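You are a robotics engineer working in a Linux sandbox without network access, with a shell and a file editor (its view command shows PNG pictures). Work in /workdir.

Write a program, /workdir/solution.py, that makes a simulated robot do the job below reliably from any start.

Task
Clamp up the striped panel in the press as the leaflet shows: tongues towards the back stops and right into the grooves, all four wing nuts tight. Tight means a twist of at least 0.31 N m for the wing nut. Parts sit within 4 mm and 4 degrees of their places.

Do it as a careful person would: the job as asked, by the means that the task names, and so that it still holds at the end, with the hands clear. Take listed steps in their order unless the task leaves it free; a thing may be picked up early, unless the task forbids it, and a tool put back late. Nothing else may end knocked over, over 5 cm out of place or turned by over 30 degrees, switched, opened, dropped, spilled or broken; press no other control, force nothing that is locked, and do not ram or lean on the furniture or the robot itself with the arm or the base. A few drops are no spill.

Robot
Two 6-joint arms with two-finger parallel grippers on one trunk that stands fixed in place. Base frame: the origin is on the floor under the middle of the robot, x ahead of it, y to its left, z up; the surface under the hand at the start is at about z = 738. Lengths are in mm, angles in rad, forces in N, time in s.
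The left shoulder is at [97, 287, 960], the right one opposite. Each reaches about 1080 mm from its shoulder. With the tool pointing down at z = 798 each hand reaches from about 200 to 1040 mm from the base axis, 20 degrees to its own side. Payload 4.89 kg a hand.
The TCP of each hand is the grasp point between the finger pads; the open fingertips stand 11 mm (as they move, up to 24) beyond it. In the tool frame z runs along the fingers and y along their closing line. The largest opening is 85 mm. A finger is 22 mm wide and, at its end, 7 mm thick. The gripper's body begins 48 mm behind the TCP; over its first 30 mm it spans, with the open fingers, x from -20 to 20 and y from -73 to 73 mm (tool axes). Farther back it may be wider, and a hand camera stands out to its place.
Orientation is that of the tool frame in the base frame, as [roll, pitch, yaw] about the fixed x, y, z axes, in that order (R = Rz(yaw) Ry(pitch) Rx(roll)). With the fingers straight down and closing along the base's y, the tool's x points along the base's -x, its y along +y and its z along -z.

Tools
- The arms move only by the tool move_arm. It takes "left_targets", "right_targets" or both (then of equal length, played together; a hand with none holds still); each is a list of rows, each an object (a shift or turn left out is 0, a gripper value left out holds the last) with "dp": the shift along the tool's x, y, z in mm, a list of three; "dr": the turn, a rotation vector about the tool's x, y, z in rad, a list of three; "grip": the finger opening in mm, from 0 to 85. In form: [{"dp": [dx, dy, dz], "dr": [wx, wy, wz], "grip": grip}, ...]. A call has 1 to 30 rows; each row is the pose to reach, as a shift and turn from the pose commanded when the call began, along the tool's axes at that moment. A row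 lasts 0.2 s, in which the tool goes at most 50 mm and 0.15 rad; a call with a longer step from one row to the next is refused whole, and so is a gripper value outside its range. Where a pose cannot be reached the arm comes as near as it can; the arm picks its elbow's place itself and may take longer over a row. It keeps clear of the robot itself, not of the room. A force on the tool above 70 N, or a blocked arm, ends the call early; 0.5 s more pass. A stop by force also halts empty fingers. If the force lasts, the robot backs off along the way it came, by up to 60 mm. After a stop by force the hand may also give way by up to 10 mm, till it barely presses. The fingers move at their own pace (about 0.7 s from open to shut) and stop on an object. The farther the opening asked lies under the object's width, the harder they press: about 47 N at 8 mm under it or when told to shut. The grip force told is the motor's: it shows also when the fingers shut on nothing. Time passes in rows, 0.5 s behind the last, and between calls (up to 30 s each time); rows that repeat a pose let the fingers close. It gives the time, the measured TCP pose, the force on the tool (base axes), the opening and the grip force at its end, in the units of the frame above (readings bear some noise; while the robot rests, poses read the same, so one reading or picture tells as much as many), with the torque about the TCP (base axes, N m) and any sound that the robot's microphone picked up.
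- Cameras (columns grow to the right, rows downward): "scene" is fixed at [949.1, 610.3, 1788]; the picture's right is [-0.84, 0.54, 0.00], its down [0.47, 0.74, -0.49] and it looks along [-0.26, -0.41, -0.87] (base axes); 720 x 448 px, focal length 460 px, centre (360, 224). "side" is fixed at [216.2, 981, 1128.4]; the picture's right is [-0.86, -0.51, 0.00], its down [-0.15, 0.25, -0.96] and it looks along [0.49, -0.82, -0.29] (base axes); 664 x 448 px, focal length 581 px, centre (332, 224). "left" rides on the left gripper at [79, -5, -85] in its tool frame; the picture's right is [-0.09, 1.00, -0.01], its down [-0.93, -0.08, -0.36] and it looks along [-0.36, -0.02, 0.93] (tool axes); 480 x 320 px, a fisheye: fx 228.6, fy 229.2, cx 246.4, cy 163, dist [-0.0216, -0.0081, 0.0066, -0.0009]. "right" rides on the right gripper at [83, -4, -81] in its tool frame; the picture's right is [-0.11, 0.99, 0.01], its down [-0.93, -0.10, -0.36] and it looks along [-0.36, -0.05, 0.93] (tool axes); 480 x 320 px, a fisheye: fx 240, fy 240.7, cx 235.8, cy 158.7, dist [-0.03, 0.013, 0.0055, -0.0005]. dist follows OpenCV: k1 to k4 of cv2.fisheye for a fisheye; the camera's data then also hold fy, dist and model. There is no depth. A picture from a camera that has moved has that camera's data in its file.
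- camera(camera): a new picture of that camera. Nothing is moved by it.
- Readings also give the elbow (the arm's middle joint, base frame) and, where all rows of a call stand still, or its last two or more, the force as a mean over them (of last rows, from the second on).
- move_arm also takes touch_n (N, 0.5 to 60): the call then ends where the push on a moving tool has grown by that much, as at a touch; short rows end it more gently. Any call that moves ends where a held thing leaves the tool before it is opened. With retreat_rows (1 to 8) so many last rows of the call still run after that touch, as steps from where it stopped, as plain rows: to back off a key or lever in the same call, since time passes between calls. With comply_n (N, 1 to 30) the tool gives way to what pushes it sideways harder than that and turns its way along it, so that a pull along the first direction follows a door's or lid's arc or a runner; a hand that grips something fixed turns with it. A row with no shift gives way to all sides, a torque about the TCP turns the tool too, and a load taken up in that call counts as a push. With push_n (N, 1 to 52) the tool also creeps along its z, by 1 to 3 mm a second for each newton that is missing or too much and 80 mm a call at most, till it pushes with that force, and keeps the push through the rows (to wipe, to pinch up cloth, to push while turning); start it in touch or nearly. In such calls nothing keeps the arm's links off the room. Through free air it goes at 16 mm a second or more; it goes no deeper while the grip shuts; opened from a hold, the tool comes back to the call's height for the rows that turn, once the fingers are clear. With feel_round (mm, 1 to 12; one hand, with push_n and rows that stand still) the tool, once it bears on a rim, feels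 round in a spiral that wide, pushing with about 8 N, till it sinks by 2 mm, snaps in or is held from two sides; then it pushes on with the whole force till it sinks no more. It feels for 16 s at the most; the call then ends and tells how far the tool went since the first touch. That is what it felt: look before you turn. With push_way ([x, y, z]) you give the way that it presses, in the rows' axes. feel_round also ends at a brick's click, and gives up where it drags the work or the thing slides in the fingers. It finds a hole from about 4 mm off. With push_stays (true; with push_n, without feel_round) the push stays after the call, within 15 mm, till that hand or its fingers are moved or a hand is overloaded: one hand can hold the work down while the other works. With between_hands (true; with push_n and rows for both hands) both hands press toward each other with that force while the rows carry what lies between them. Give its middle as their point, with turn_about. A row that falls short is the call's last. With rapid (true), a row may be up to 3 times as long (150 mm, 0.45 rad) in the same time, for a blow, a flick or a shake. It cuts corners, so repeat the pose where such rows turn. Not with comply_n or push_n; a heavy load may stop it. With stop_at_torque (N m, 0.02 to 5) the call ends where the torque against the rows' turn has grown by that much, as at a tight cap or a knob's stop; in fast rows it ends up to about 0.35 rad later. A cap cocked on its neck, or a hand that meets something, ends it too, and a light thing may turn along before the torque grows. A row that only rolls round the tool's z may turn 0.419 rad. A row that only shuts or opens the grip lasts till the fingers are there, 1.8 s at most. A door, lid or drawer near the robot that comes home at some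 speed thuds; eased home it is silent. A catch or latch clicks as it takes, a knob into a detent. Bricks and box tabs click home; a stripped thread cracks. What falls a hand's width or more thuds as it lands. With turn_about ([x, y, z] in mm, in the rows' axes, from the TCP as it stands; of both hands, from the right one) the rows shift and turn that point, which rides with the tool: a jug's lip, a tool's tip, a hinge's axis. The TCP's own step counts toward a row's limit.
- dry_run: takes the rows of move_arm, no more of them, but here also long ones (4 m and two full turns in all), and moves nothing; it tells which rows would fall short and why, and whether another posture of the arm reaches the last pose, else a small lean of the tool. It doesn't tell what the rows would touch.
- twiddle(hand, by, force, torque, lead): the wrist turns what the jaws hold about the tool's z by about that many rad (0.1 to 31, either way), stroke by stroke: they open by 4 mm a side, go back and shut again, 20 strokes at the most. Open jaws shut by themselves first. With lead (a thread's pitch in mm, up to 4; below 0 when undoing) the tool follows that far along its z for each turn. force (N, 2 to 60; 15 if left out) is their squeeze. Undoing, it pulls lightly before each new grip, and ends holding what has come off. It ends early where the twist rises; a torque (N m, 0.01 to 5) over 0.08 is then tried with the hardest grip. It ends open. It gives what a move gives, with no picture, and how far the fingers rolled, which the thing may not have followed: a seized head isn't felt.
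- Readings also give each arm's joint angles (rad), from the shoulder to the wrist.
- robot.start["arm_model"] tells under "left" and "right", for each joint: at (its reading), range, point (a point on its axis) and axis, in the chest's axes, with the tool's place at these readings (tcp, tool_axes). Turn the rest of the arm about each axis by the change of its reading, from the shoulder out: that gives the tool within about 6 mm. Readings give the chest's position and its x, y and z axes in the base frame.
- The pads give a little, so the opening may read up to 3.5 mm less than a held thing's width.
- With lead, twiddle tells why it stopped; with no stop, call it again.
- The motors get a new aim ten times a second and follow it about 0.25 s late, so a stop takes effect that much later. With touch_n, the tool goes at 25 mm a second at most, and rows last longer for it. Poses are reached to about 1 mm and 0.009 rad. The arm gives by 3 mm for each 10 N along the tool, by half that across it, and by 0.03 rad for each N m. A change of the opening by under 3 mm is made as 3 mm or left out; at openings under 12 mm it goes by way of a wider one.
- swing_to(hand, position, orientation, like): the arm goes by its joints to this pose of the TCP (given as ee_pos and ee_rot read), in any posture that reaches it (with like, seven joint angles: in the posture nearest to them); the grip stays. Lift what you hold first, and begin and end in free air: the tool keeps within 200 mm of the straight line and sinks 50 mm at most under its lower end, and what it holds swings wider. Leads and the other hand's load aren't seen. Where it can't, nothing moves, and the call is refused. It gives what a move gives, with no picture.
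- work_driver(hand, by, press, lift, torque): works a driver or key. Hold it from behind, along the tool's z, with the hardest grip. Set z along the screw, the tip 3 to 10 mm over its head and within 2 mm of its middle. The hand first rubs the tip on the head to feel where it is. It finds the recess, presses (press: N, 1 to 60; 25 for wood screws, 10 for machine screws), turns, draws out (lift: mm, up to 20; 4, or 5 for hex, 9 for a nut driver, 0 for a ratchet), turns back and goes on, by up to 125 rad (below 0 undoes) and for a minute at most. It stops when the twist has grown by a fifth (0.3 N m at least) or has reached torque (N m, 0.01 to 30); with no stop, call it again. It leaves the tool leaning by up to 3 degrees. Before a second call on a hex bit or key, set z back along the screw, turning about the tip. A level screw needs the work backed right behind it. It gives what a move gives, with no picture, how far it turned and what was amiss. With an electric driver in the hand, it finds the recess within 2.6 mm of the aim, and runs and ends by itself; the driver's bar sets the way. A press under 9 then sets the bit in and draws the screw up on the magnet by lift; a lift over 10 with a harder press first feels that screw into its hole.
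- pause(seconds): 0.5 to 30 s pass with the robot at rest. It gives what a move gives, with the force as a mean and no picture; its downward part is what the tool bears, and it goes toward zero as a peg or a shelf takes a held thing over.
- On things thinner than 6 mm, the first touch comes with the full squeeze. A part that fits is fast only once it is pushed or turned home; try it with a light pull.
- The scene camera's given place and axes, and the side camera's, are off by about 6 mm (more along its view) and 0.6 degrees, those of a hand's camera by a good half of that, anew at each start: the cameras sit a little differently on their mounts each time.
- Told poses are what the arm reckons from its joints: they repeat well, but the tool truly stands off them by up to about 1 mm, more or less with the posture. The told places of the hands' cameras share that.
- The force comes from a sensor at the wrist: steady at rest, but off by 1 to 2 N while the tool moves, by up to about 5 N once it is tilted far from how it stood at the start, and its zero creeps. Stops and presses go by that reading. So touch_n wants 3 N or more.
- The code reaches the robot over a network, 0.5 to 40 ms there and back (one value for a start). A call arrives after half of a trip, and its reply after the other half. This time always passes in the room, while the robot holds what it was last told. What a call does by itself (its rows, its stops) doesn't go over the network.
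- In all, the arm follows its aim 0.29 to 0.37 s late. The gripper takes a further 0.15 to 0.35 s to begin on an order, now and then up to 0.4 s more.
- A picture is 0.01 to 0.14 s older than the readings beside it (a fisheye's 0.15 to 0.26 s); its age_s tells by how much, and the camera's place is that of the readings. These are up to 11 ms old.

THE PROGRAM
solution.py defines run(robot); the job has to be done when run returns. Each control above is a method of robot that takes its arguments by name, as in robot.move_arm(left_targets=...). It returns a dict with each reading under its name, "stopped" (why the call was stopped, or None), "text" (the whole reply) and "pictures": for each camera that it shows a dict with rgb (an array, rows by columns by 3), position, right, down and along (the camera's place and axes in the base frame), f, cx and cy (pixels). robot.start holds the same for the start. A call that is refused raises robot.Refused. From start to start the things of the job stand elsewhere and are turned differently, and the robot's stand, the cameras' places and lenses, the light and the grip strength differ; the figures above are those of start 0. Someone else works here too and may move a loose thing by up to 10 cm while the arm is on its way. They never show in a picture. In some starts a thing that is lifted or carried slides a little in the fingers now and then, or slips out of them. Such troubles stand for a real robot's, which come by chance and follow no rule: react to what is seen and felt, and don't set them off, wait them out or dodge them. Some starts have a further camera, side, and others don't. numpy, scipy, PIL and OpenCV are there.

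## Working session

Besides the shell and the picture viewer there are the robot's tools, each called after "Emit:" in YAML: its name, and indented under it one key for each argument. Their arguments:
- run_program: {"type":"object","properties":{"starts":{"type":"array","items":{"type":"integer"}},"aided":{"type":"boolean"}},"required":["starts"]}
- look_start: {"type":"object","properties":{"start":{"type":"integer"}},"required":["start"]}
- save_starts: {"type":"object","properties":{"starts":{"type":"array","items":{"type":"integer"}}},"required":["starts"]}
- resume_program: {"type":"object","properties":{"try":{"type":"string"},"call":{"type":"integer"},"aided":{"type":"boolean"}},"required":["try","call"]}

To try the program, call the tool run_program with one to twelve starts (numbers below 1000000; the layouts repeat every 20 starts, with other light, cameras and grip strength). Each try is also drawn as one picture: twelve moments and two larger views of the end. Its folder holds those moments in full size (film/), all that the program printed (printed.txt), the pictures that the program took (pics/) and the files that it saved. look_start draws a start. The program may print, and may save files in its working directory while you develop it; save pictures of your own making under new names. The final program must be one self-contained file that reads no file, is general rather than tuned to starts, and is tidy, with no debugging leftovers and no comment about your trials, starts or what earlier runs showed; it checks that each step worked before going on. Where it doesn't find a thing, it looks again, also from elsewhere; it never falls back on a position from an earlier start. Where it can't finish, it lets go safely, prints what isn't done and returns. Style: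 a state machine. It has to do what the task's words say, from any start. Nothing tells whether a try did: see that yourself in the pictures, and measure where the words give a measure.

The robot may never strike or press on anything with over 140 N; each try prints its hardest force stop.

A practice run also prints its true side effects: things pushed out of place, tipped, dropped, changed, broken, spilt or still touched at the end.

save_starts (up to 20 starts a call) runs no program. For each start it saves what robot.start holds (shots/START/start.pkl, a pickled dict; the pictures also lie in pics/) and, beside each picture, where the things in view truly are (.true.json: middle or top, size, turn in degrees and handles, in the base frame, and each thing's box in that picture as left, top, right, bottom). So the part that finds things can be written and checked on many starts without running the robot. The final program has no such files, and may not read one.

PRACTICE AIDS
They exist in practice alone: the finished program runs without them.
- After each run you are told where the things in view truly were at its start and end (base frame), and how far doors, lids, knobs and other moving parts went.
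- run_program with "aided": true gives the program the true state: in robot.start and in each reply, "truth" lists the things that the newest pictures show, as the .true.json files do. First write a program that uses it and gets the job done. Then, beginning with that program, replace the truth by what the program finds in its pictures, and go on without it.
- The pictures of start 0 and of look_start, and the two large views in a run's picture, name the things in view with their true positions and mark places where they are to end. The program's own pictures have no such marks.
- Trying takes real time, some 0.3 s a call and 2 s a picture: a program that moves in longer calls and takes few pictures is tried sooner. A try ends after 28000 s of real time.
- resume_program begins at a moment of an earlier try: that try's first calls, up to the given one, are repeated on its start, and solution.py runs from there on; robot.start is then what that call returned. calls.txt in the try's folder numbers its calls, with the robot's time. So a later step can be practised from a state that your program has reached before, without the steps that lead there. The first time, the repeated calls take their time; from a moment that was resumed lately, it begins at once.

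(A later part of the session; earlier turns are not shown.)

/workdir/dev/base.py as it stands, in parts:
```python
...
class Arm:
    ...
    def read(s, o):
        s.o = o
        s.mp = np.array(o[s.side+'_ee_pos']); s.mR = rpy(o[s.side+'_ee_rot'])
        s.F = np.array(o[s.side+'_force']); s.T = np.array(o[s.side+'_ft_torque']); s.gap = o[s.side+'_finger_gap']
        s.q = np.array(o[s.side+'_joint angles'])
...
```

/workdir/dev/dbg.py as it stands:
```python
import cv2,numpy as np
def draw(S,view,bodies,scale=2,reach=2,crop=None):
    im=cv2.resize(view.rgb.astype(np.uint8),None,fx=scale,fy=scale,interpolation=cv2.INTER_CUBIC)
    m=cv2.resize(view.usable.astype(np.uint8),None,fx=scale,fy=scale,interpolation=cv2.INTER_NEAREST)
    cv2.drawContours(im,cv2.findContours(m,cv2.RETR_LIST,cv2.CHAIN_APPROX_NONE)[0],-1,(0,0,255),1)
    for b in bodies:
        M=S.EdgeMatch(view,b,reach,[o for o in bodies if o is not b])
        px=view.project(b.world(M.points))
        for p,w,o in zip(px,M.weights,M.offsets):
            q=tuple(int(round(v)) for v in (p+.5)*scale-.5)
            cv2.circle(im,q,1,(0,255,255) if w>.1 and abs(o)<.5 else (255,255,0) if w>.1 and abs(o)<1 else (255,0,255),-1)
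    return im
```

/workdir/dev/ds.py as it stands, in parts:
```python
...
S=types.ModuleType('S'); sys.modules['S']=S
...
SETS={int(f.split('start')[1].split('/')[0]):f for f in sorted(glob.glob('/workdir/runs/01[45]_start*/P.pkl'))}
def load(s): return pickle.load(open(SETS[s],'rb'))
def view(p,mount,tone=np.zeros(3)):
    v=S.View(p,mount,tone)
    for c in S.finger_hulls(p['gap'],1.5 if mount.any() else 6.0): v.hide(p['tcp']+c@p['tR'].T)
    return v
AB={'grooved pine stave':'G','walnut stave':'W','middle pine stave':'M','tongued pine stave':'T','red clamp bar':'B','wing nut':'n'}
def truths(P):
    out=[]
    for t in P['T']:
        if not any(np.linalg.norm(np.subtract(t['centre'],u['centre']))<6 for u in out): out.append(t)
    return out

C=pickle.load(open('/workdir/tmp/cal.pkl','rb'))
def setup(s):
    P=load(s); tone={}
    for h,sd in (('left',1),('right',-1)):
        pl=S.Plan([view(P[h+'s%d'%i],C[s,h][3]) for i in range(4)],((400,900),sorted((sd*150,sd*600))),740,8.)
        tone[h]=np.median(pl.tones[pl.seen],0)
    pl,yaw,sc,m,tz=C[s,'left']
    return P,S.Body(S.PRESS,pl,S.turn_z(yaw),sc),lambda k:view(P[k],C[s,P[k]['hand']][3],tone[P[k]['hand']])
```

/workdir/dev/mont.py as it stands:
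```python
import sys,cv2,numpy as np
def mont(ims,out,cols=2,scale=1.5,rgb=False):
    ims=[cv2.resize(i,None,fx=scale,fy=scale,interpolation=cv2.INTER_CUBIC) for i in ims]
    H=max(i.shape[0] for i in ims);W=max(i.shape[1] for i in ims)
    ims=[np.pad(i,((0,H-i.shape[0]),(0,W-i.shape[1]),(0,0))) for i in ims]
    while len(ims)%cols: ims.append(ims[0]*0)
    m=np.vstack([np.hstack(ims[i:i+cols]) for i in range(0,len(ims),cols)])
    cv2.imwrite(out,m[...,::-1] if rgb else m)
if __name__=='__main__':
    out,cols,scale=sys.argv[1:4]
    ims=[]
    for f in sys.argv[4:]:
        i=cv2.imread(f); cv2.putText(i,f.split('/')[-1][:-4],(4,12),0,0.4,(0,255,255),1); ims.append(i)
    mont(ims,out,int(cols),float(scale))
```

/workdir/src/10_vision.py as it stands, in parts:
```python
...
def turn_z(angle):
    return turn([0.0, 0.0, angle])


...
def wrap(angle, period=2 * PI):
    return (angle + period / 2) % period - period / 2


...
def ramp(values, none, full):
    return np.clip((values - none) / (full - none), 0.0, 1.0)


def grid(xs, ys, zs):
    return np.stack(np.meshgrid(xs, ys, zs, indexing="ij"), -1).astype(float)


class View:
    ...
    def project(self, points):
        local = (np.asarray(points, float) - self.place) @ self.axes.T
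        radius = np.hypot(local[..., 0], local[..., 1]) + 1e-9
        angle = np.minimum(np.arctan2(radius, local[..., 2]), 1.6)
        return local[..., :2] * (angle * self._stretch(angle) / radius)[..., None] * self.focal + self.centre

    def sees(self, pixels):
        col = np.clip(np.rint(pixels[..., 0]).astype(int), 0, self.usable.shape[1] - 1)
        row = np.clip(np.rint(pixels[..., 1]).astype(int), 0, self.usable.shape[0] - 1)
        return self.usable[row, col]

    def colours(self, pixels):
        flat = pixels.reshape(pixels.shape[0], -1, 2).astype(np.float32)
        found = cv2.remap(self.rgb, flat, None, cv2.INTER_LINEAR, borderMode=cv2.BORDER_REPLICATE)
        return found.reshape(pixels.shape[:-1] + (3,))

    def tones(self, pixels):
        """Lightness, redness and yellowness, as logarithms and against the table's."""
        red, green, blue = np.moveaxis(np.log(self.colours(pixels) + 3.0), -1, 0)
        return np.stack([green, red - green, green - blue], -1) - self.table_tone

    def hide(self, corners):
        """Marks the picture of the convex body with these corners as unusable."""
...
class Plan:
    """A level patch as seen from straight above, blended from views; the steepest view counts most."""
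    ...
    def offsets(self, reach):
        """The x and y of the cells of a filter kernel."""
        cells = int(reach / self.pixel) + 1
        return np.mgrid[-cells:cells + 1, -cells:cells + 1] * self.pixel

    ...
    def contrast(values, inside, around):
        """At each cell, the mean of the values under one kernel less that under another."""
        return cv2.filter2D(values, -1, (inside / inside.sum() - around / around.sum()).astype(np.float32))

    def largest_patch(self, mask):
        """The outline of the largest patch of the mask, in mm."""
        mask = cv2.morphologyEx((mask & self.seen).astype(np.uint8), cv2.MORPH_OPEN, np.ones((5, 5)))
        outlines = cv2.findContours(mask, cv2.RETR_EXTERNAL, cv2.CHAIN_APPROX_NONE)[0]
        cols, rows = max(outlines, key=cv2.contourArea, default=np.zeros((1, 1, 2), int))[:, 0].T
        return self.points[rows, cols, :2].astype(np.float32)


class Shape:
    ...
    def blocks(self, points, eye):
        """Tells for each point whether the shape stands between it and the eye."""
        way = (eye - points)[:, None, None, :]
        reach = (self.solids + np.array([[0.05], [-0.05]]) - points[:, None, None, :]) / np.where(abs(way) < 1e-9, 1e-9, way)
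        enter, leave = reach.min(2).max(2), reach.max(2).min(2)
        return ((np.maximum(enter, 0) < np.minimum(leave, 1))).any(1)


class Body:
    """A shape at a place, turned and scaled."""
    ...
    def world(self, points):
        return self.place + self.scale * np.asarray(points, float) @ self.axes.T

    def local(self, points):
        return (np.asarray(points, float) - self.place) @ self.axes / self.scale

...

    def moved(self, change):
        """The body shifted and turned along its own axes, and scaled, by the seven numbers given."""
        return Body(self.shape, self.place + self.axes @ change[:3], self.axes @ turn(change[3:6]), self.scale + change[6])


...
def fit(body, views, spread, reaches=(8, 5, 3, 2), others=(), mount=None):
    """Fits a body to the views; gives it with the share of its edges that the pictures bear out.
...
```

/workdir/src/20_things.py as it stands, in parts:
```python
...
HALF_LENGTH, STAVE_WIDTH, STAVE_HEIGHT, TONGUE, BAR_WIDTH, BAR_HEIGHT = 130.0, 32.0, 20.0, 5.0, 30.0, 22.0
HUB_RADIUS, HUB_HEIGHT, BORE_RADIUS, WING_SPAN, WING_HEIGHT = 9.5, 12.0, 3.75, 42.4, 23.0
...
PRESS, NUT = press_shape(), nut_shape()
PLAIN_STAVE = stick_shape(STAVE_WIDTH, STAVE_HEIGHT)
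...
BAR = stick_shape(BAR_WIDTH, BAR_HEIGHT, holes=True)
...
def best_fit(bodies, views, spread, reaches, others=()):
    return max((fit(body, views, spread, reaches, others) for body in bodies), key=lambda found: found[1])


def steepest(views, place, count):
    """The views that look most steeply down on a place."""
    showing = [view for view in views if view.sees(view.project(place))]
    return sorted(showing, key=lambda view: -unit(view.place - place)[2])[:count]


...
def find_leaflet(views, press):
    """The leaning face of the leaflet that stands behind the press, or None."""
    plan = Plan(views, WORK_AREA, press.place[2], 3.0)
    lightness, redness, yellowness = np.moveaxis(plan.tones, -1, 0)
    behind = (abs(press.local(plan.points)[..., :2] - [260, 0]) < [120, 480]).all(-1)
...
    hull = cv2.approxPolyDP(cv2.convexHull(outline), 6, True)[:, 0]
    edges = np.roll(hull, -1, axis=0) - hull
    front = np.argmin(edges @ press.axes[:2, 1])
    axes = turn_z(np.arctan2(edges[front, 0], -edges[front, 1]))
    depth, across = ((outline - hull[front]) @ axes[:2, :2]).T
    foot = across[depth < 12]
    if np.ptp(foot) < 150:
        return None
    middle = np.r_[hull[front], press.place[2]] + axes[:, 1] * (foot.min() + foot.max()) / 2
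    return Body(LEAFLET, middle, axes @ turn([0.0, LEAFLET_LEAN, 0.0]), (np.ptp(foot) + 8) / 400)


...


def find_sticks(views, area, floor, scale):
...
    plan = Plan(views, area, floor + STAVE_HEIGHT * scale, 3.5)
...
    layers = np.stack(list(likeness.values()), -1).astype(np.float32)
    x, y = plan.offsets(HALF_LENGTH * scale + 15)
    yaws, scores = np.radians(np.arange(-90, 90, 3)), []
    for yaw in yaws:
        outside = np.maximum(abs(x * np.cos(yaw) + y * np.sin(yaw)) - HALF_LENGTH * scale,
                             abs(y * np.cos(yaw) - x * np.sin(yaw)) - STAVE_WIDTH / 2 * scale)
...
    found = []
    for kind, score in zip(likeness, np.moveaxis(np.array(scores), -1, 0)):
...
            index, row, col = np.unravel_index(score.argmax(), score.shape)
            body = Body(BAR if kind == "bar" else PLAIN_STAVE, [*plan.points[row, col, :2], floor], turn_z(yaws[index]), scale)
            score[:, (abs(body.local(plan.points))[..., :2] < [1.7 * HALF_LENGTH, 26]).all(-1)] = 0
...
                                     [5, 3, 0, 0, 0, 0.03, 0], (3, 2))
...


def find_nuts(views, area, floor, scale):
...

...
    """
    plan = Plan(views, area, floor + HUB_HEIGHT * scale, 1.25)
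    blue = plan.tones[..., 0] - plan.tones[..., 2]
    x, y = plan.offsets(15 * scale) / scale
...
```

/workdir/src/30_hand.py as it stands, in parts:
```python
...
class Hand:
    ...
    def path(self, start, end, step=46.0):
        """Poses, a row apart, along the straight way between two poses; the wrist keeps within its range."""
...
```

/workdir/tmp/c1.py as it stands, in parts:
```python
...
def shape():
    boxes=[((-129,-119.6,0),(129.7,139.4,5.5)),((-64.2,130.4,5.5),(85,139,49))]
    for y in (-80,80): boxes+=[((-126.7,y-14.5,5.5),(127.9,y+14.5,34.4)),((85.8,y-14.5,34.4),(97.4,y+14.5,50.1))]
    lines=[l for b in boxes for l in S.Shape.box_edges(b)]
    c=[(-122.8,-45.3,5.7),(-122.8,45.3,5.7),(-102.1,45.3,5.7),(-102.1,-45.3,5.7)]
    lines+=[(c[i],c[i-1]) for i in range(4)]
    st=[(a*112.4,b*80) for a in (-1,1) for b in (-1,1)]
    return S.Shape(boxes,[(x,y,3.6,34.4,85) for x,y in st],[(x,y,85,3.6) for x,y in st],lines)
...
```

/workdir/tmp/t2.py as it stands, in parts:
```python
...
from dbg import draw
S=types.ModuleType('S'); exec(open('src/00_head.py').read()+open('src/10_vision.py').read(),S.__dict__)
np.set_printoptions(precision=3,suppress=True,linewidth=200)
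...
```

```bash
cd /workdir && python3 - <<'E'
s=open('src/20_things.py').read()
i=s.index('def find_sticks(')
s=s[:i]+'''def stick_likeness(tones):
    """How much the tones look like those of a bar, a walnut stave and a pine stave, from 0 to 1."""
    lightness, redness, yellowness = np.moveaxis(tones, -1, 0)
    red_excess = np.exp(lightness) * (np.exp(redness) - 1)
    return {"bar": ramp(redness, 0.38, 0.52) * np.maximum(ramp(red_excess, 0.45, 0.75), ramp(redness, 0.9, 1.2)),
            "walnut": ramp(redness, 0.05, 0.22) * ramp(redness, 0.62, 0.48) * ramp(lightness, 0.45, 0.22)
            * ramp(lightness, -0.9, -0.55),
            "pine": ramp(lightness, 0.18, 0.42) * ramp(redness + yellowness, 0.0, 0.1)}


def find_sticks(views, area, floor, scale):
    """The staves and bars that lie level at the height floor, as (clearness, kind, body), the clearest first."""
    plan = Plan(views, area, floor + STAVE_HEIGHT * scale, 3.5)
    likeness = stick_likeness(plan.tones)
    layers = np.stack(list(likeness.values()), -1).astype(np.float32)
    x, y = plan.offsets(HALF_LENGTH * scale + 15)
    yaws, scores = np.radians(np.arange(-90, 90, 3)), []
    for yaw in yaws:
        outside = np.maximum(abs(x * np.cos(yaw) + y * np.sin(yaw)) - HALF_LENGTH * scale,
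                             abs(y * np.cos(yaw) - x * np.sin(yaw)) - STAVE_WIDTH / 2 * scale)
        scores.append(plan.contrast(layers, outside < 0, (outside > 3) & (outside < 15)))
    found = []
    for kind, score in zip(likeness, np.moveaxis(np.array(scores), -1, 0)):
        while (best := score.max()) > 0.35:
            index, row, col = np.unravel_index(score.argmax(), score.shape)
            body = Body(BAR if kind == "bar" else PLAIN_STAVE, [*plan.points[row, col, :2], floor], turn_z(yaws[index]), scale)
            score[:, (abs(body.local(plan.points))[..., :2] < [1.7 * HALF_LENGTH, 26]).all(-1)] = 0
            body, support = best_fit([body.shifted(shift) for shift in (0, -6, 6)], steepest(views, body.place, 3),
                                     [5, 3, 0, 0, 0, 0.03, 0], (3, 2))
            found.append((best * support, kind, body))
    return sorted((entry for entry in found if entry[0] > 0.2), key=lambda entry: -entry[0])


def find_nuts(views, area, floor, scale):
    """The wing nuts that stand upright at the height floor, as (clearness, kind, body), the clearest first.

    From above a nut is a light ring round a dark bore, between the light crests of its wings.
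    """
    plan = Plan(views, area, floor + HUB_HEIGHT * scale, 1.25)
    blue = plan.tones[..., 0] - plan.tones[..., 2]
    x, y = plan.offsets(15 * scale) / scale
    radius = np.hypot(x, y)
    ring = (radius > 5.2) & (radius < 8.2)
    contrasts = [plan.contrast(blue, ring & (side > 0.7 * radius), radius < 2.5) for side in (x, y, -x, -y)]
    contrasts.append(2 * plan.contrast(blue, ring, (radius > 11) & (radius < 14)))
    score = np.min(contrasts, axis=0) * ndimage.minimum_filter(plan.seen, 15)
    found = []
    while (best := score.max()) > 0.18 and len(found) < 20:
        place = plan.points[np.unravel_index(score.argmax(), score.shape)]
        score[np.linalg.norm(plan.points - place, axis=2) < 20] = 0
        turned = [Body(NUT, [*place[:2], floor], turn_z(yaw), scale) for yaw in np.radians(np.arange(0, 180, 3))]
        crests = np.array([body.world(grid([-17, -14, 14, 17], [-1, 1], [WING_HEIGHT]).reshape(-1, 3)) for body in turned])
        shine = sum(view.tones(view.project(crests))[..., 0].mean(1) for view in steepest(views, place, 2))
        found.append((best, "nut", turned[np.argmax(shine)]))
    return found
'''
s=s.replace('''    outline = plan.largest_patch((lightness > 0.35) & (redness + yellowness < 0.15) & behind)
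''','''    outline = plan.largest_patch(ndimage.binary_closing((lightness > 0.35) & (redness + yellowness < 0.15) & behind,
                                                        np.ones((1, 41))))
''')
open('src/20_things.py','w').write(s)
s=open('src/10_vision.py').read()
s=s.replace('''    def moved(self, change):''','''    def shifted(self, x=0.0, y=0.0, z=0.0):
        return self.moved(np.array([x, y, z, 0.0, 0.0, 0.0, 0.0]))

    def moved(self, change):''')
open('src/10_vision.py','w').write(s)
E
cat > tmp/f1.py <<'E'
import sys; sys.path.insert(0,'/workdir/dev')
from ds import *
R={}
for s in sorted(SETS):
    P,press,V=setup(s); T=truths(P); t0=time.process_time()
    views=[V(h+'s%d'%i) for h in ('left','right') for i in range(4)]
    Lf=S.find_leaflet(views,press); [v.hide(Lf.corners) for v in views]
    F=S.find_sticks(views,S.WORK_AREA,press.place[2],press.scale); R[s]=[(k,b.place,b.yaw) for c,k,b in F[:7]]
    N=[n for n in S.find_nuts(views,S.WORK_AREA,press.place[2],press.scale) if min([np.linalg.norm(np.maximum(abs(b.local(n[2].place))[:2]-[130,16],0)) for c,k,b in F[:7]]+[np.linalg.norm(np.maximum(abs(press.local(n[2].place))[:2]-[130,140],0))])>10]
    E=[];fl=[]
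    for c,k,b in F+N:
        t=min(T,key=lambda t:np.linalg.norm(t['centre'][:2]-b.place[:2])); e=b.local(t['centre'])
        if np.hypot(*e[:2])<10 and k in t['name']: E.append((k=='nut',c,abs(e[0]),abs(e[1]),abs(S.wrap(np.degrees(b.yaw)-t['yaw'],180))))
        else: fl.append(k[0]+'%.2f'%c)
    E=np.array(E); A,B=E[E[:,0]==0],E[E[:,0]==1]
    print(s,round(Lf.scale*400)-[t for t in T if 'leaf' in t['name']][0]['size'][0],len(A),'%.2f'%A[:,1].min(),A[:,2:].max(0).round(1),len(B),'%.2f'%B[:,1].min(),B[:,2:].max(0).round(1),[f for f in fl if f[0]!='n'][:2],[f for f in fl if f[0]=='n'][:1],'%.1fs'%(time.process_time()-t0),end=' | ')
    for k,p in P.items():
        if k.startswith('nut'):
            v=V(k); t=p['thing']; c=t['centre']
            cl,_,b=S.find_nuts([v],((c[0]-30,c[0]+30),(c[1]-30,c[1]+30)),C[s,'right'][0][2],press.scale)[0]
            b2,sp=S.fit(b,[v],[2,2,0,0,0,.1,0],(2,2))
            print('%.1f %.1f %.0f/%.0f %.1f'%(cl,np.linalg.norm(b2.place[:2]-c[:2]),S.wrap(np.degrees(b.yaw)-t['yaw'],180),S.wrap(np.degrees(b2.yaw)-t['yaw'],180),sp),end='; ')
    print()
pickle.dump(R,open('tmp/sticks.pkl','wb'))
E
python3 tmp/f1.py
```

```text
41 7.0 7 0.73 [3.9 3.3 0.7] 4 0.93 [2.2 1.7 2. ] [] ['n0.22'] 3.4s | 1.9 1.2 2/1 1.0; 2.2 1.6 -1/-0 1.0; 1.7 1.0 2/-0 1.0; 2.0 1.1 1/-0 1.0; 
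42 5.0 7 0.66 [1.  3.3 0.5] 4 1.37 [0.8 0.7 2. ] ['p0.47'] ['n0.20'] 3.5s | 2.7 1.1 0/-0 1.0; 2.8 0.5 -1/-0 1.0; 2.0 1.1 0/0 1.0; 2.3 0.5 -1/-0 1.0; 
43 3.0 7 0.72 [1.6 3.  0.7] 4 0.87 [1.8 1.8 2. ] [] [] 3.3s | 2.0 0.9 2/0 1.0; 1.9 0.2 1/-0 1.0; 1.8 1.3 -1/-1 1.0; 1.7 0.5 6/-0 1.0; 
44 -2.0 7 0.83 [2.5 2.7 0.5] 4 0.32 [3.  1.7 3. ] ['w0.29', 'p0.22'] ['n0.22'] 3.5s | 1.2 1.0 1/-0 0.9; 1.0 2.0 0/-1 0.9; 1.6 1.4 0/-0 1.0; 1.1 0.9 2/1 1.0; 
45 10.0 7 0.70 [1.8 2.4 0.6] 4 1.21 [1.4 0.9 1. ] ['w0.33'] ['n0.31'] 3.3s | 2.1 0.7 2/0 1.0; 2.1 0.7 -1/-0 1.0; 2.1 0.6 -1/-0 1.0; 2.0 1.0 1/-0 1.0; 
46 6.0 7 0.84 [1.2 3.1 0.4] 4 0.25 [1.8 1.5 4. ] ['p0.27'] [] 3.3s | 1.4 1.3 1/0 1.0; 1.4 1.3 1/-0 1.0; 1.6 1.5 1/-0 0.9; 1.8 0.5 -1/1 1.0; 
48 6.0 7 0.71 [2.9 3.8 0.8] 4 0.78 [0.8 1.1 2. ] ['p0.24'] [] 3.3s | 1.8 1.8 -1/-0 1.0; 2.1 1.3 -2/-1 1.0; 2.4 0.1 -1/-1 1.0; 2.1 0.9 0/-1 1.0; 
49 5.0 7 0.75 [1.3 2.8 0.5] 4 0.89 [2.1 1.1 1. ] ['p0.33', 'w0.30'] [] 3.4s | 2.3 1.2 0/1 1.0; 2.1 0.6 1/0 1.0; 1.6 0.6 0/-1 1.0; 1.9 0.8 2/0 1.0; 
50 9.0 7 0.77 [0.9 2.8 0.5] 4 1.52 [1.3 1.7 1. ] ['p0.26', 'p0.22'] ['n0.20'] 3.4s | 2.0 0.0 2/0 1.0; 1.9 0.6 -2/-0 1.0; 1.9 0.6 -1/-0 1.0; 2.0 0.2 0/0 1.0; 
51 9.0 6 0.64 [2.1 3.4 0.3] 4 1.26 [1.3 1.3 0. ] ['b0.54', 'p0.33'] ['n0.24'] 3.4s | 1.9 0.8 0/-1 1.0; 1.9 0.5 0/-0 1.0; 1.9 0.1 0/0 1.0; 1.8 1.0 0/-1 1.0; 
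52 6.0 7 0.77 [1.4 3.  0.6] 4 0.46 [2.2 0.7 1. ] [] [] 3.1s | 1.9 1.0 0/-0 1.0; 2.1 0.9 -1/0 0.8; 1.8 1.0 0/0 0.9; 1.7 1.0 1/0 0.9; 
53 4.0 7 0.78 [1.1 2.5 0.5] 4 0.44 [1.  0.9 2. ] [] [] 3.2s | 1.5 1.3 1/-0 0.8; 1.6 1.3 -1/-1 0.8; 1.6 1.6 1/0 0.8; 1.5 1.0 0/1 0.8; 
54 8.0 7 0.76 [1.5 3.  0.5] 4 0.92 [0.4 1.4 2. ] ['w0.28', 'p0.25'] ['n0.23'] 3.4s | 2.1 0.6 0/0 1.0; 2.0 1.6 -1/-1 1.0; 1.9 1.3 -1/0 1.0; 1.7 0.8 -1/1 1.0; 
56 5.0 7 0.73 [1.6 3.2 0.6] 4 0.92 [2.  1.3 2. ] ['w0.25'] ['n0.22'] 3.3s | 1.9 0.4 -1/-1 1.0; 1.8 0.1 2/1 1.0; 1.5 1.1 1/-0 1.0; 2.2 1.2 1/1 1.0; 
57 5.0 7 0.79 [0.8 3.2 0.4] 4 0.62 [0.7 1.2 1. ] [] ['n0.19'] 3.2s | 2.3 0.5 0/-0 0.9; 1.2 0.5 1/-0 1.0; 1.4 0.3 0/0 1.0; 1.6 0.4 -1/0 1.0; 
58 7.0 7 0.75 [0.9 2.8 0.6] 4 0.68 [0.4 0.8 3. ] ['p0.34'] ['n0.31'] 3.6s | 2.2 0.5 -1/0 1.0; 2.1 0.2 1/0 1.0; 2.2 0.9 0/0 1.0; 2.2 0.2 0/0 1.0; 
```

```bash
cd /workdir && python3 - <<'E'
s=open('src/20_things.py').read()
s=s.replace("< [1.7 * HALF_LENGTH, 26]).all(-1)] = 0","< [HALF_LENGTH + 15, 26]).all(-1)] = 0")
open('src/20_things.py','w').write(s)
E
python3 tmp/f1.py | cut -d'|' -f1; cat > tmp/s1.py <<'E'
import sys; sys.path.insert(0,'/workdir/dev')
from ds import *
R=pickle.load(open('tmp/sticks.pkl','rb'))
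rows=[]
for s in sorted(SETS):
    P,press,V=setup(s)
    for k,p in P.items():
        if k.startswith('stave') and k.endswith('_1'):
            t=p['thing']; vs=[V(k[:-1]+i) for i in '012']
            kind,pl,yaw=min(R[s],key=lambda r:np.linalg.norm(r[1][:2]-t['centre'][:2]))
            ty=np.radians(t['yaw']); yaw=ty+S.wrap(yaw-ty,np.pi); pl=np.r_[pl[:2],C[s,p['hand']][0][2]]
            b=S.Body(S.PLAIN_STAVE,pl,S.turn_z(yaw),press.scale)
            b,sp=S.best_fit([b.shifted(0,y) for y in (0,-2.5,2.5)],vs,[5,3,0,0,0,.03,0],(3,2,2))
            vs.sort(key=lambda v:b.local(v.place)[1])
            rows.append((s,k,AB[t['name']],b.place,b.yaw,sp,b.local(t['centre'])[1]))
pickle.dump(rows,open('tmp/staves.pkl','wb'))
for n in 'GMTW':
    print(n,np.array([r[6] for r in rows if r[2]==n]).round(1),'min support',min(r[5] for r in rows if r[2]==n))
E
python3 tmp/s1.py
cat > tmp/s2.py <<'E'
import sys; sys.path.insert(0,'/workdir/dev')
from ds import *
rows=pickle.load(open('tmp/staves.pkl','rb')); out=[]; cur=None
for s,k,n,pl,yaw,sp,e in rows:
    if s!=cur: P,press,V=setup(s); cur=s
    b=S.Body(S.PLAIN_STAVE,pl,S.turn_z(yaw),press.scale); vs=sorted([V(k[:-1]+i) for i in '012'],key=lambda v:b.local(v.place)[1])
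    line=[]
    for v in vs:
        g=b.world(S.grid(np.arange(-120,120,4),np.arange(-36,36,.5),[20])[:,:,0]); px=v.project(g)
        c=np.where(v.sees(px)[...,None],v.colours(px),np.nan); line+=[np.nanmedian(c,0),np.full((2,3),255)]
    out.append((n,np.concatenate(line)))
out.sort(key=lambda r:r[0])
im=np.array([r[1] for r in out]).astype(np.uint8)
cv2.imwrite('tmp/a.png',cv2.resize(im,None,fx=3,fy=12,interpolation=cv2.INTER_NEAREST)[...,::-1])
E
python3 tmp/s2.py
```

```text
41 7.0 7 0.73 [3.9 3.3 0.7] 4 0.93 [2.2 1.7 2. ] ['w0.26', 'p0.25'] ['n0.22'] 4.0s 
42 5.0 7 0.66 [1.  3.3 0.5] 4 1.37 [0.8 0.7 2. ] ['p0.47', 'p0.41'] ['n0.20'] 4.1s 
43 3.0 7 0.72 [1.6 3.  0.7] 4 0.87 [1.8 1.8 2. ] ['p0.21'] [] 3.8s 
44 -2.0 7 0.83 [2.5 2.7 0.5] 4 0.32 [3.  1.7 3. ] ['w0.29', 'p0.23'] ['n0.22'] 4.2s 
45 10.0 7 0.70 [1.8 2.4 0.6] 4 1.21 [1.4 0.9 1. ] ['w0.33', 'p0.23'] ['n0.31'] 4.1s 
46 6.0 7 0.84 [1.2 3.1 0.4] 4 0.25 [1.8 1.5 4. ] ['p0.27', 'p0.26'] [] 3.9s 
48 6.0 7 0.71 [2.9 3.8 0.8] 4 0.78 [0.8 1.1 2. ] ['p0.24', 'p0.23'] [] 3.9s 
49 5.0 7 0.75 [1.3 2.8 0.5] 4 0.89 [2.1 1.1 1. ] ['p0.33', 'w0.30'] [] 3.8s 
50 9.0 7 0.77 [0.9 2.8 0.5] 4 1.52 [1.3 1.7 1. ] ['p0.26', 'p0.24'] ['n0.20'] 3.9s 
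51 9.0 7 0.64 [2.1 3.4 0.3] 4 1.26 [1.3 1.3 0. ] ['p0.33', 'w0.25'] ['n0.24'] 3.8s 
52 6.0 7 0.77 [1.4 3.  0.6] 4 0.46 [2.2 0.7 1. ] ['p0.27', 'p0.25'] [] 3.5s 
53 4.0 7 0.78 [1.1 2.5 0.5] 4 0.44 [1.  0.9 2. ] ['p0.23', 'w0.22'] [] 3.6s 
54 8.0 7 0.76 [1.5 3.  0.5] 4 0.92 [0.4 1.4 2. ] ['w0.28', 'p0.25'] ['n0.23'] 4.0s 
56 5.0 7 0.73 [1.6 3.2 0.6] 4 0.92 [2.  1.3 2. ] ['w0.25', 'p0.23'] ['n0.22'] 3.7s 
57 5.0 7 0.79 [0.8 3.2 0.4] 4 0.62 [0.7 1.2 1. ] ['p0.27', 'p0.23'] ['n0.19'] 3.6s 
58 7.0 7 0.75 [0.9 2.8 0.6] 4 0.68 [0.4 0.8 3. ] ['p0.34', 'p0.26'] ['n0.31'] 4.3s 
G [ 0.8  0.3  0.5  0.7  0.5 -1.3 -0.5  0.8  0.2  0.6  0.3 -0.4 -0.9 -0.5 -0.3 -1.2] min support 0.5506756756756757
M [2.1 2.3 4.  2.8 3.5 3.2 2.7 2.5 2.2 2.9 2.2 2.5 1.2 2.7 2.7 1.2] min support 0.5521885521885522
T [1.6 2.6 2.6 2.6 2.1 2.5 2.9 2.5 2.1 1.7 2.6 1.8 2.4 1.9 2.9 2. ] min support 0.6109324758842444
W [2.9 2.9 2.6 3.  2.8 2.  2.2 2.8 2.4 1.9 2.  2.1 2.3 3.  3.2 1.4 1.9 2.2 3.4 2.8 2.4 2.7 2.4 2.1 2.8 1.7 3.  3.1 2.3 2.2 1.8 1.6] min support 0.5286195286195287
```

View /workdir/tmp/a.png

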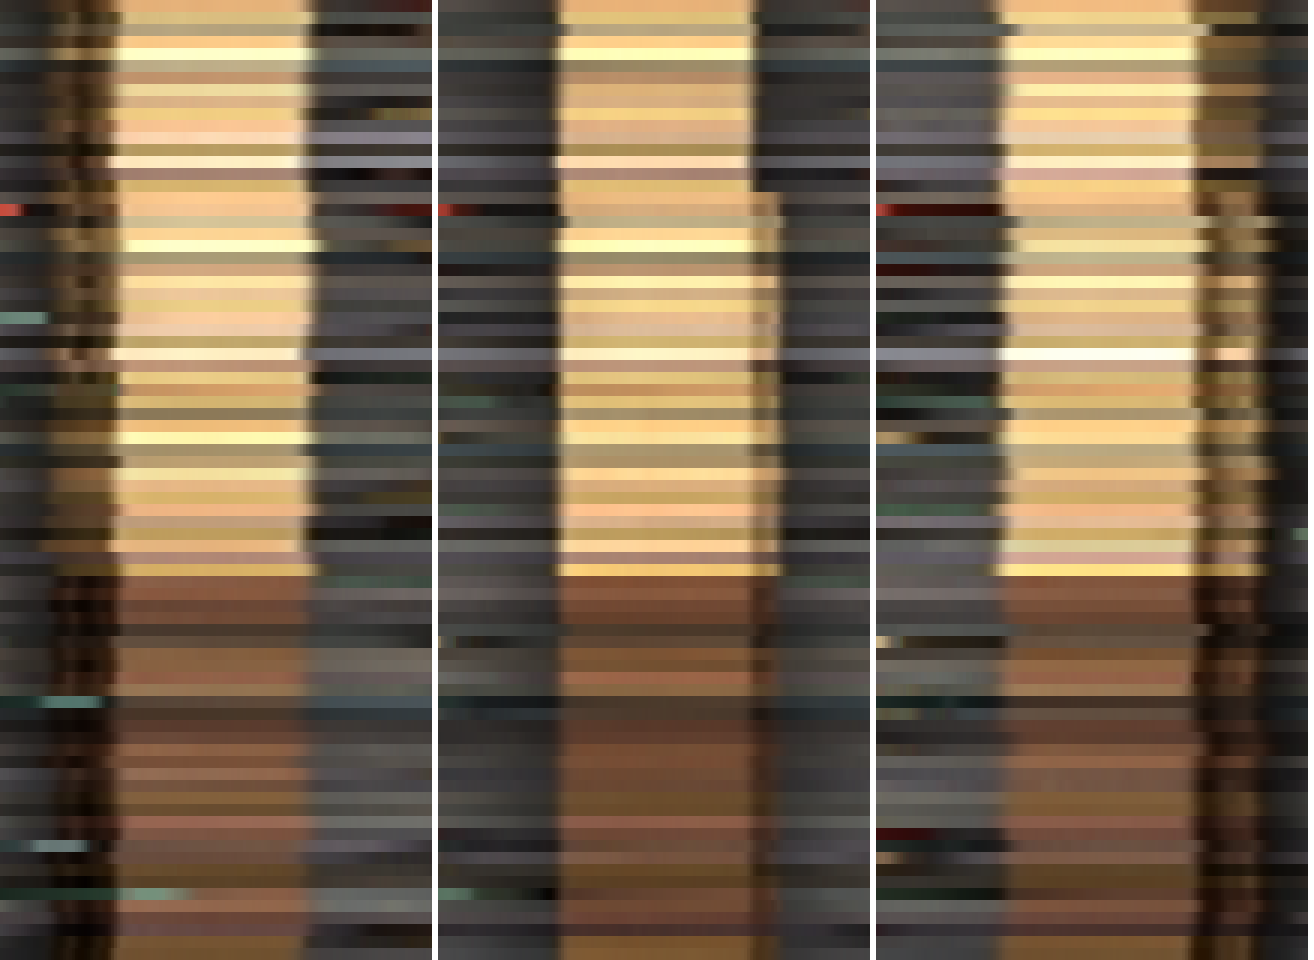

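```bash
cd /workdir && cat > tmp/s3.py <<'E'
import sys; sys.path.insert(0,'/workdir/dev')
from ds import *
R=pickle.load(open('tmp/sticks.pkl','rb'))
rows=pickle.load(open('tmp/staves.pkl','rb')); out={}; cur=None
for s,k,n,pl,yaw,sp,e in rows:
    if s!=cur: P,press,V=setup(s); cur=s
    b=S.Body(S.PLAIN_STAVE,pl,S.turn_z(yaw),press.scale); vs=sorted([V(k[:-1]+i) for i in '012'],key=lambda v:b.local(v.place)[1])
    others=[press]+[S.Body(S.BAR,p,S.turn_z(y),press.scale) for kk,p,y in R[s] if np.linalg.norm(p-pl)>15]
    cnt=[]
    def tone(v,y,z):
        g=b.world(S.grid(np.arange(-120,121,4),[y],[z]).reshape(-1,3)); px=v.project(g); ok=v.sees(px)
        for o in others: ok&=~o.shape.blocks(o.local(g),o.local(v.place))
        cnt.append(ok.sum())
        return np.median(v.tones(px)[ok],0) if ok.sum() else np.full(3,np.nan)
    for sd,v in ((-1,vs[0]),(1,vs[2])):
        typ={'G':'gp','M':'gt','T':'pt','W':'gt'}[n][sd>0]
        top,strip,beyond=tone(vs[1],sd*10,20),tone(vs[1],sd*19,13),tone(vs[1],sd*25,13)
        f=lambda t:np.exp(t[0])*(np.exp(t[1])-np.exp(-t[2]))
        l=[tone(v,sd*16,z)[0] for z in (16.5,10,3.5)]
        out.setdefault(('W' if n=='W' else 'P')+typ,[]).append(((f(strip)-f(beyond))/(f(top)-f(beyond)),f(strip)/f(top),strip[1:].sum()/top[1:].sum(),(l[0]+l[2])/2-l[1],l[2]-l[1],min(cnt[-3:])))
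for k,r in out.items():
    r=np.array(r); print(k,len(r),np.nanmin(r,0),np.nanmedian(r,0),np.nanmax(r,0))
E
python3 tmp/s3.py
```

```text
Wg 32 [-0.   -0.03 -0.03  0.14  0.05  3.  ] [ 0.04  0.05  0.07  0.49  0.35 44.  ] [ 0.08  0.08  0.39  1.03  0.83 49.  ]
Wt 32 [ 0.41  0.41  0.82 -0.44 -0.12 43.  ] [ 0.6   0.6   0.93 -0.12  0.14 45.  ] [ 0.7   0.7   1.07  1.05  0.7  50.  ]
Pp 32 [ 0.    0.02  0.03 -0.09 -0.2  13.  ] [ 0.06  0.09  0.32  0.03 -0.09 45.  ] [ 0.14  0.19  0.8   0.7   0.03 50.  ]
Pt 32 [ 0.59  0.59  1.04 -0.35 -0.08 42.  ] [ 0.76  0.76  1.16 -0.07  0.1  46.  ] [ 1.41  1.4   2.24  0.53  0.39 48.  ]
Pg 32 [-0.01  0.01  0.04 -0.08 -0.21 36.  ] [ 0.06  0.07  0.29  0.47  0.28 45.  ] [ 0.22  0.27  0.96  0.76  0.58 50.  ]
```

```bash
cd /workdir && python3 - <<'E'
s=open('tmp/s3.py').read()
i=s.index("        l=[tone"); j=s.index("for k,r in out")
s=s[:i]+'''        w=np.array([f(tone(v,sd*16,z)) for z in np.arange(16,-2,-1.)]); low=np.minimum.accumulate(w)
        out.setdefault(('W' if n=='W' else 'P')+typ,[]).append((f(strip)/f(top),((w-low)/(w+.03*f(top))).max(),min(cnt[-3:]),w.mean()/f(top)))
        if n!='W' and (typ=='g' and out['Pg'][-1][1]<.13 or typ=='p' and out['Pp'][-1][1]>.05): print(s,k,typ,w/f(top))
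'''+s[j:]
open('tmp/s3.py','w').write(s)
E
python3 tmp/s3.py
```

```text
41 stave1_1 p [0.44 0.42 0.43 0.43 0.42 0.43 0.44 0.46 0.46 0.45 0.45 0.45 0.43 0.39 0.37 0.31 0.24 0.18]
41 stave5_1 g [0.67 0.59 0.54 0.49 0.44 0.42 0.41 0.4  0.4  0.41 0.42 0.41 0.4  0.39 0.36 0.32 0.27 0.22]
41 stave9_1 g [0.7  0.65 0.6  0.57 0.54 0.53 0.53 0.52 0.53 0.52 0.53 0.53 0.52 0.5  0.46 0.41 0.35 0.28]
42 stave7_1 g [0.67 0.64 0.61 0.58 0.57 0.57 0.55 0.55 0.54 0.54 0.52 0.48 0.45 0.43 0.38 0.32 0.26 0.21]
43 stave1_1 g [0.71 0.68 0.64 0.6  0.58 0.58 0.57 0.58 0.6  0.63 0.64 0.62 0.6  0.56 0.51 0.44 0.35 0.27]
44 stave2_1 g [0.82 0.77 0.72 0.7  0.68 0.67 0.68 0.67 0.66 0.62 0.63 0.64 0.6  0.58 0.53 0.46 0.39 0.3 ]
44 stave8_1 g [0.67 0.6  0.54 0.49 0.45 0.45 0.44 0.43 0.43 0.44 0.42 0.42 0.41 0.38 0.35 0.32 0.27 0.22]
45 stave3_1 g [1.03 0.99 0.96 0.95 0.94 0.93 0.94 0.93 0.92 0.9  0.86 0.82 0.75 0.68 0.58 0.47 0.37 0.28]
45 stave11_1 g [1.22 1.22 1.2  1.15 1.13 1.11 1.11 1.1  1.11 1.1  1.11 1.09 1.08 1.03 0.95 0.84 0.7  0.56]
46 stave4_1 g [0.69 0.62 0.57 0.54 0.51 0.47 0.45 0.44 0.45 0.47 0.5  0.49 0.48 0.47 0.43 0.37 0.31 0.25]
46 stave7_1 g [0.6  0.52 0.46 0.4  0.37 0.34 0.32 0.32 0.33 0.34 0.34 0.35 0.34 0.32 0.29 0.26 0.22 0.18]
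48 stave5_1 g [0.69 0.64 0.62 0.57 0.55 0.55 0.53 0.51 0.5  0.5  0.48 0.48 0.47 0.44 0.4  0.35 0.29 0.23]
48 stave11_1 g [0.76 0.7  0.66 0.61 0.56 0.53 0.5  0.48 0.46 0.47 0.47 0.48 0.49 0.48 0.46 0.43 0.39 0.34]
49 stave10_1 g [0.63 0.58 0.53 0.49 0.45 0.43 0.42 0.4  0.41 0.4  0.41 0.42 0.4  0.4  0.37 0.33 0.28 0.22]
49 stave10_1 p [0.78 0.83 0.83 0.84 0.84 0.83 0.83 0.82 0.81 0.81 0.8  0.78 0.77 0.74 0.71 0.68 0.62 0.54]
50 stave3_1 g [0.71 0.67 0.65 0.62 0.6  0.59 0.57 0.55 0.56 0.56 0.55 0.55 0.52 0.49 0.45 0.39 0.33 0.27]
50 stave8_1 g [0.62 0.56 0.52 0.48 0.43 0.41 0.37 0.38 0.37 0.37 0.41 0.42 0.41 0.38 0.34 0.3  0.25 0.2 ]
51 stave1_1 g [0.59 0.53 0.48 0.44 0.42 0.41 0.39 0.39 0.39 0.4  0.41 0.4  0.39 0.36 0.33 0.29 0.24 0.19]
51 stave7_1 g [0.74 0.67 0.6  0.53 0.48 0.43 0.41 0.39 0.38 0.38 0.38 0.38 0.39 0.39 0.38 0.36 0.32 0.27]
52 stave6_1 g [0.46 0.43 0.39 0.38 0.37 0.37 0.36 0.35 0.34 0.34 0.32 0.3  0.3  0.28 0.26 0.22 0.18 0.15]
52 stave8_1 g [0.78 0.72 0.66 0.6  0.56 0.52 0.49 0.49 0.51 0.52 0.53 0.55 0.54 0.52 0.46 0.4  0.34 0.27]
53 stave3_1 g [0.71 0.66 0.63 0.58 0.55 0.53 0.53 0.53 0.55 0.56 0.56 0.56 0.54 0.52 0.46 0.42 0.34 0.28]
54 stave6_1 g [0.54 0.44 0.38 0.33 0.29 0.28 0.27 0.26 0.25 0.24 0.24 0.24 0.23 0.25 0.24 0.21 0.19 0.15]
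54 stave11_1 g [0.63 0.53 0.44 0.39 0.34 0.32 0.32 0.29 0.3  0.29 0.3  0.28 0.27 0.27 0.26 0.23 0.2  0.16]
56 stave11_1 g [0.81 0.75 0.69 0.64 0.6  0.56 0.49 0.45 0.39 0.39 0.43 0.43 0.45 0.43 0.42 0.41 0.4  0.35]
57 stave1_1 g [0.85 0.83 0.83 0.81 0.82 0.8  0.79 0.76 0.75 0.77 0.75 0.71 0.68 0.62 0.54 0.45 0.35 0.27]
58 stave5_1 g [0.52 0.46 0.42 0.39 0.35 0.35 0.34 0.35 0.32 0.33 0.34 0.33 0.32 0.3  0.28 0.24 0.19 0.14]
58 stave9_1 g [0.59 0.52 0.48 0.44 0.41 0.38 0.36 0.36 0.37 0.39 0.4  0.4  0.38 0.35 0.32 0.28 0.23 0.18]
Wg 32 [-0.03  0.01  3.    0.14] [ 0.05  0.07 45.    0.33] [ 0.08  1.4  49.    0.45]
Wt 32 [ 0.41  0.12 43.    0.35] [ 0.6   0.21 46.    0.49] [ 0.7   0.31 51.    0.66]
Pp 32 [0.02 0.   8.   0.21] [ 0.09  0.   46.    0.52] [ 0.19  0.08 51.    0.83]
Pt 32 [ 0.59  0.01 37.    0.54] [ 0.76  0.12 47.    0.66] [ 1.4   0.24 49.    1.31]
Pg 32 [ 0.01  0.   27.    0.28] [ 0.07  0.05 46.    0.48] [ 0.27  0.2  50.    1.04]
```

```bash
cd /workdir && python3 - <<'E'
s=open('tmp/s3.py').read()
i=s.index("        w=np.array"); j=s.index("for k,r in out")
s=s[:i]+'''        w=np.array([tone(v,sd*16,z)@[1,.3,-.1] for z in np.arange(18,1,-1.)]); dip=(np.minimum(w[:-12],w[12:])-w[6:-6]).max()
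        out.setdefault(('W' if n=='W' else 'P')+typ,[]).append((f(strip)/f(top),dip,min(cnt[-3:])))
        if n!='W' and (typ=='g' and dip<.15 or typ=='p' and dip>.05): print(s,k,typ,n,b.local(v.place).round(),w)
'''+s[j:]
open('tmp/s3.py','w').write(s)
E
python3 tmp/s3.py
```

```text
41 stave1_1 p T [ -95. -139.  206.] [-0.38 -0.61 -0.78 -0.73 -0.65 -0.63 -0.63 -0.59 -0.56 -0.53 -0.52 -0.53 -0.53 -0.52 -0.51 -0.53 -0.54]
45 stave3_1 g M [ -82. -125.  197.] [ 0.04 -0.05 -0.09 -0.13 -0.18 -0.21 -0.23 -0.19 -0.12 -0.08 -0.05 -0.07 -0.14 -0.2  -0.3  -0.37 -0.46]
48 stave5_1 g M [ -99. -141.  216.] [ 0.29  0.1  -0.07 -0.16 -0.19 -0.25 -0.29 -0.31 -0.31 -0.29 -0.25 -0.21 -0.23 -0.22 -0.27 -0.32 -0.37]
50 stave3_1 g M [ -84. -124.  210.] [ 0.2   0.01 -0.12 -0.18 -0.21 -0.26 -0.31 -0.34 -0.36 -0.34 -0.27 -0.21 -0.2  -0.2  -0.25 -0.31 -0.37]
52 stave6_1 g M [ -86. -125.  198.] [-0.07 -0.29 -0.35 -0.36 -0.41 -0.48 -0.54 -0.56 -0.57 -0.55 -0.53 -0.49 -0.51 -0.56 -0.59 -0.61 -0.66]
57 stave1_1 g M [  83. -126.  197.] [ 0.26  0.21  0.21  0.19  0.12  0.07  0.03  0.01  0.06  0.1   0.17  0.22  0.18  0.08  0.02 -0.03 -0.1 ]
Wg 32 [-0.03  0.15  3.  ] [ 0.05  0.47 45.  ] [ 0.08  0.86 49.  ]
Wt 32 [ 0.41 -0.59 43.  ] [ 0.6   0.24 46.  ] [ 0.7   0.79 51.  ]
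Pp 32 [ 0.02 -0.16 11.  ] [ 0.09 -0.07 46.  ] [ 0.19  0.1  51.  ]
Pt 32 [ 0.59 -0.13 40.  ] [ 0.76  0.23 46.5 ] [ 1.4   0.51 49.  ]
Pg 32 [ 0.01  0.02 34.  ] [ 0.07  0.37 46.  ] [ 0.27  0.67 51.  ]
```

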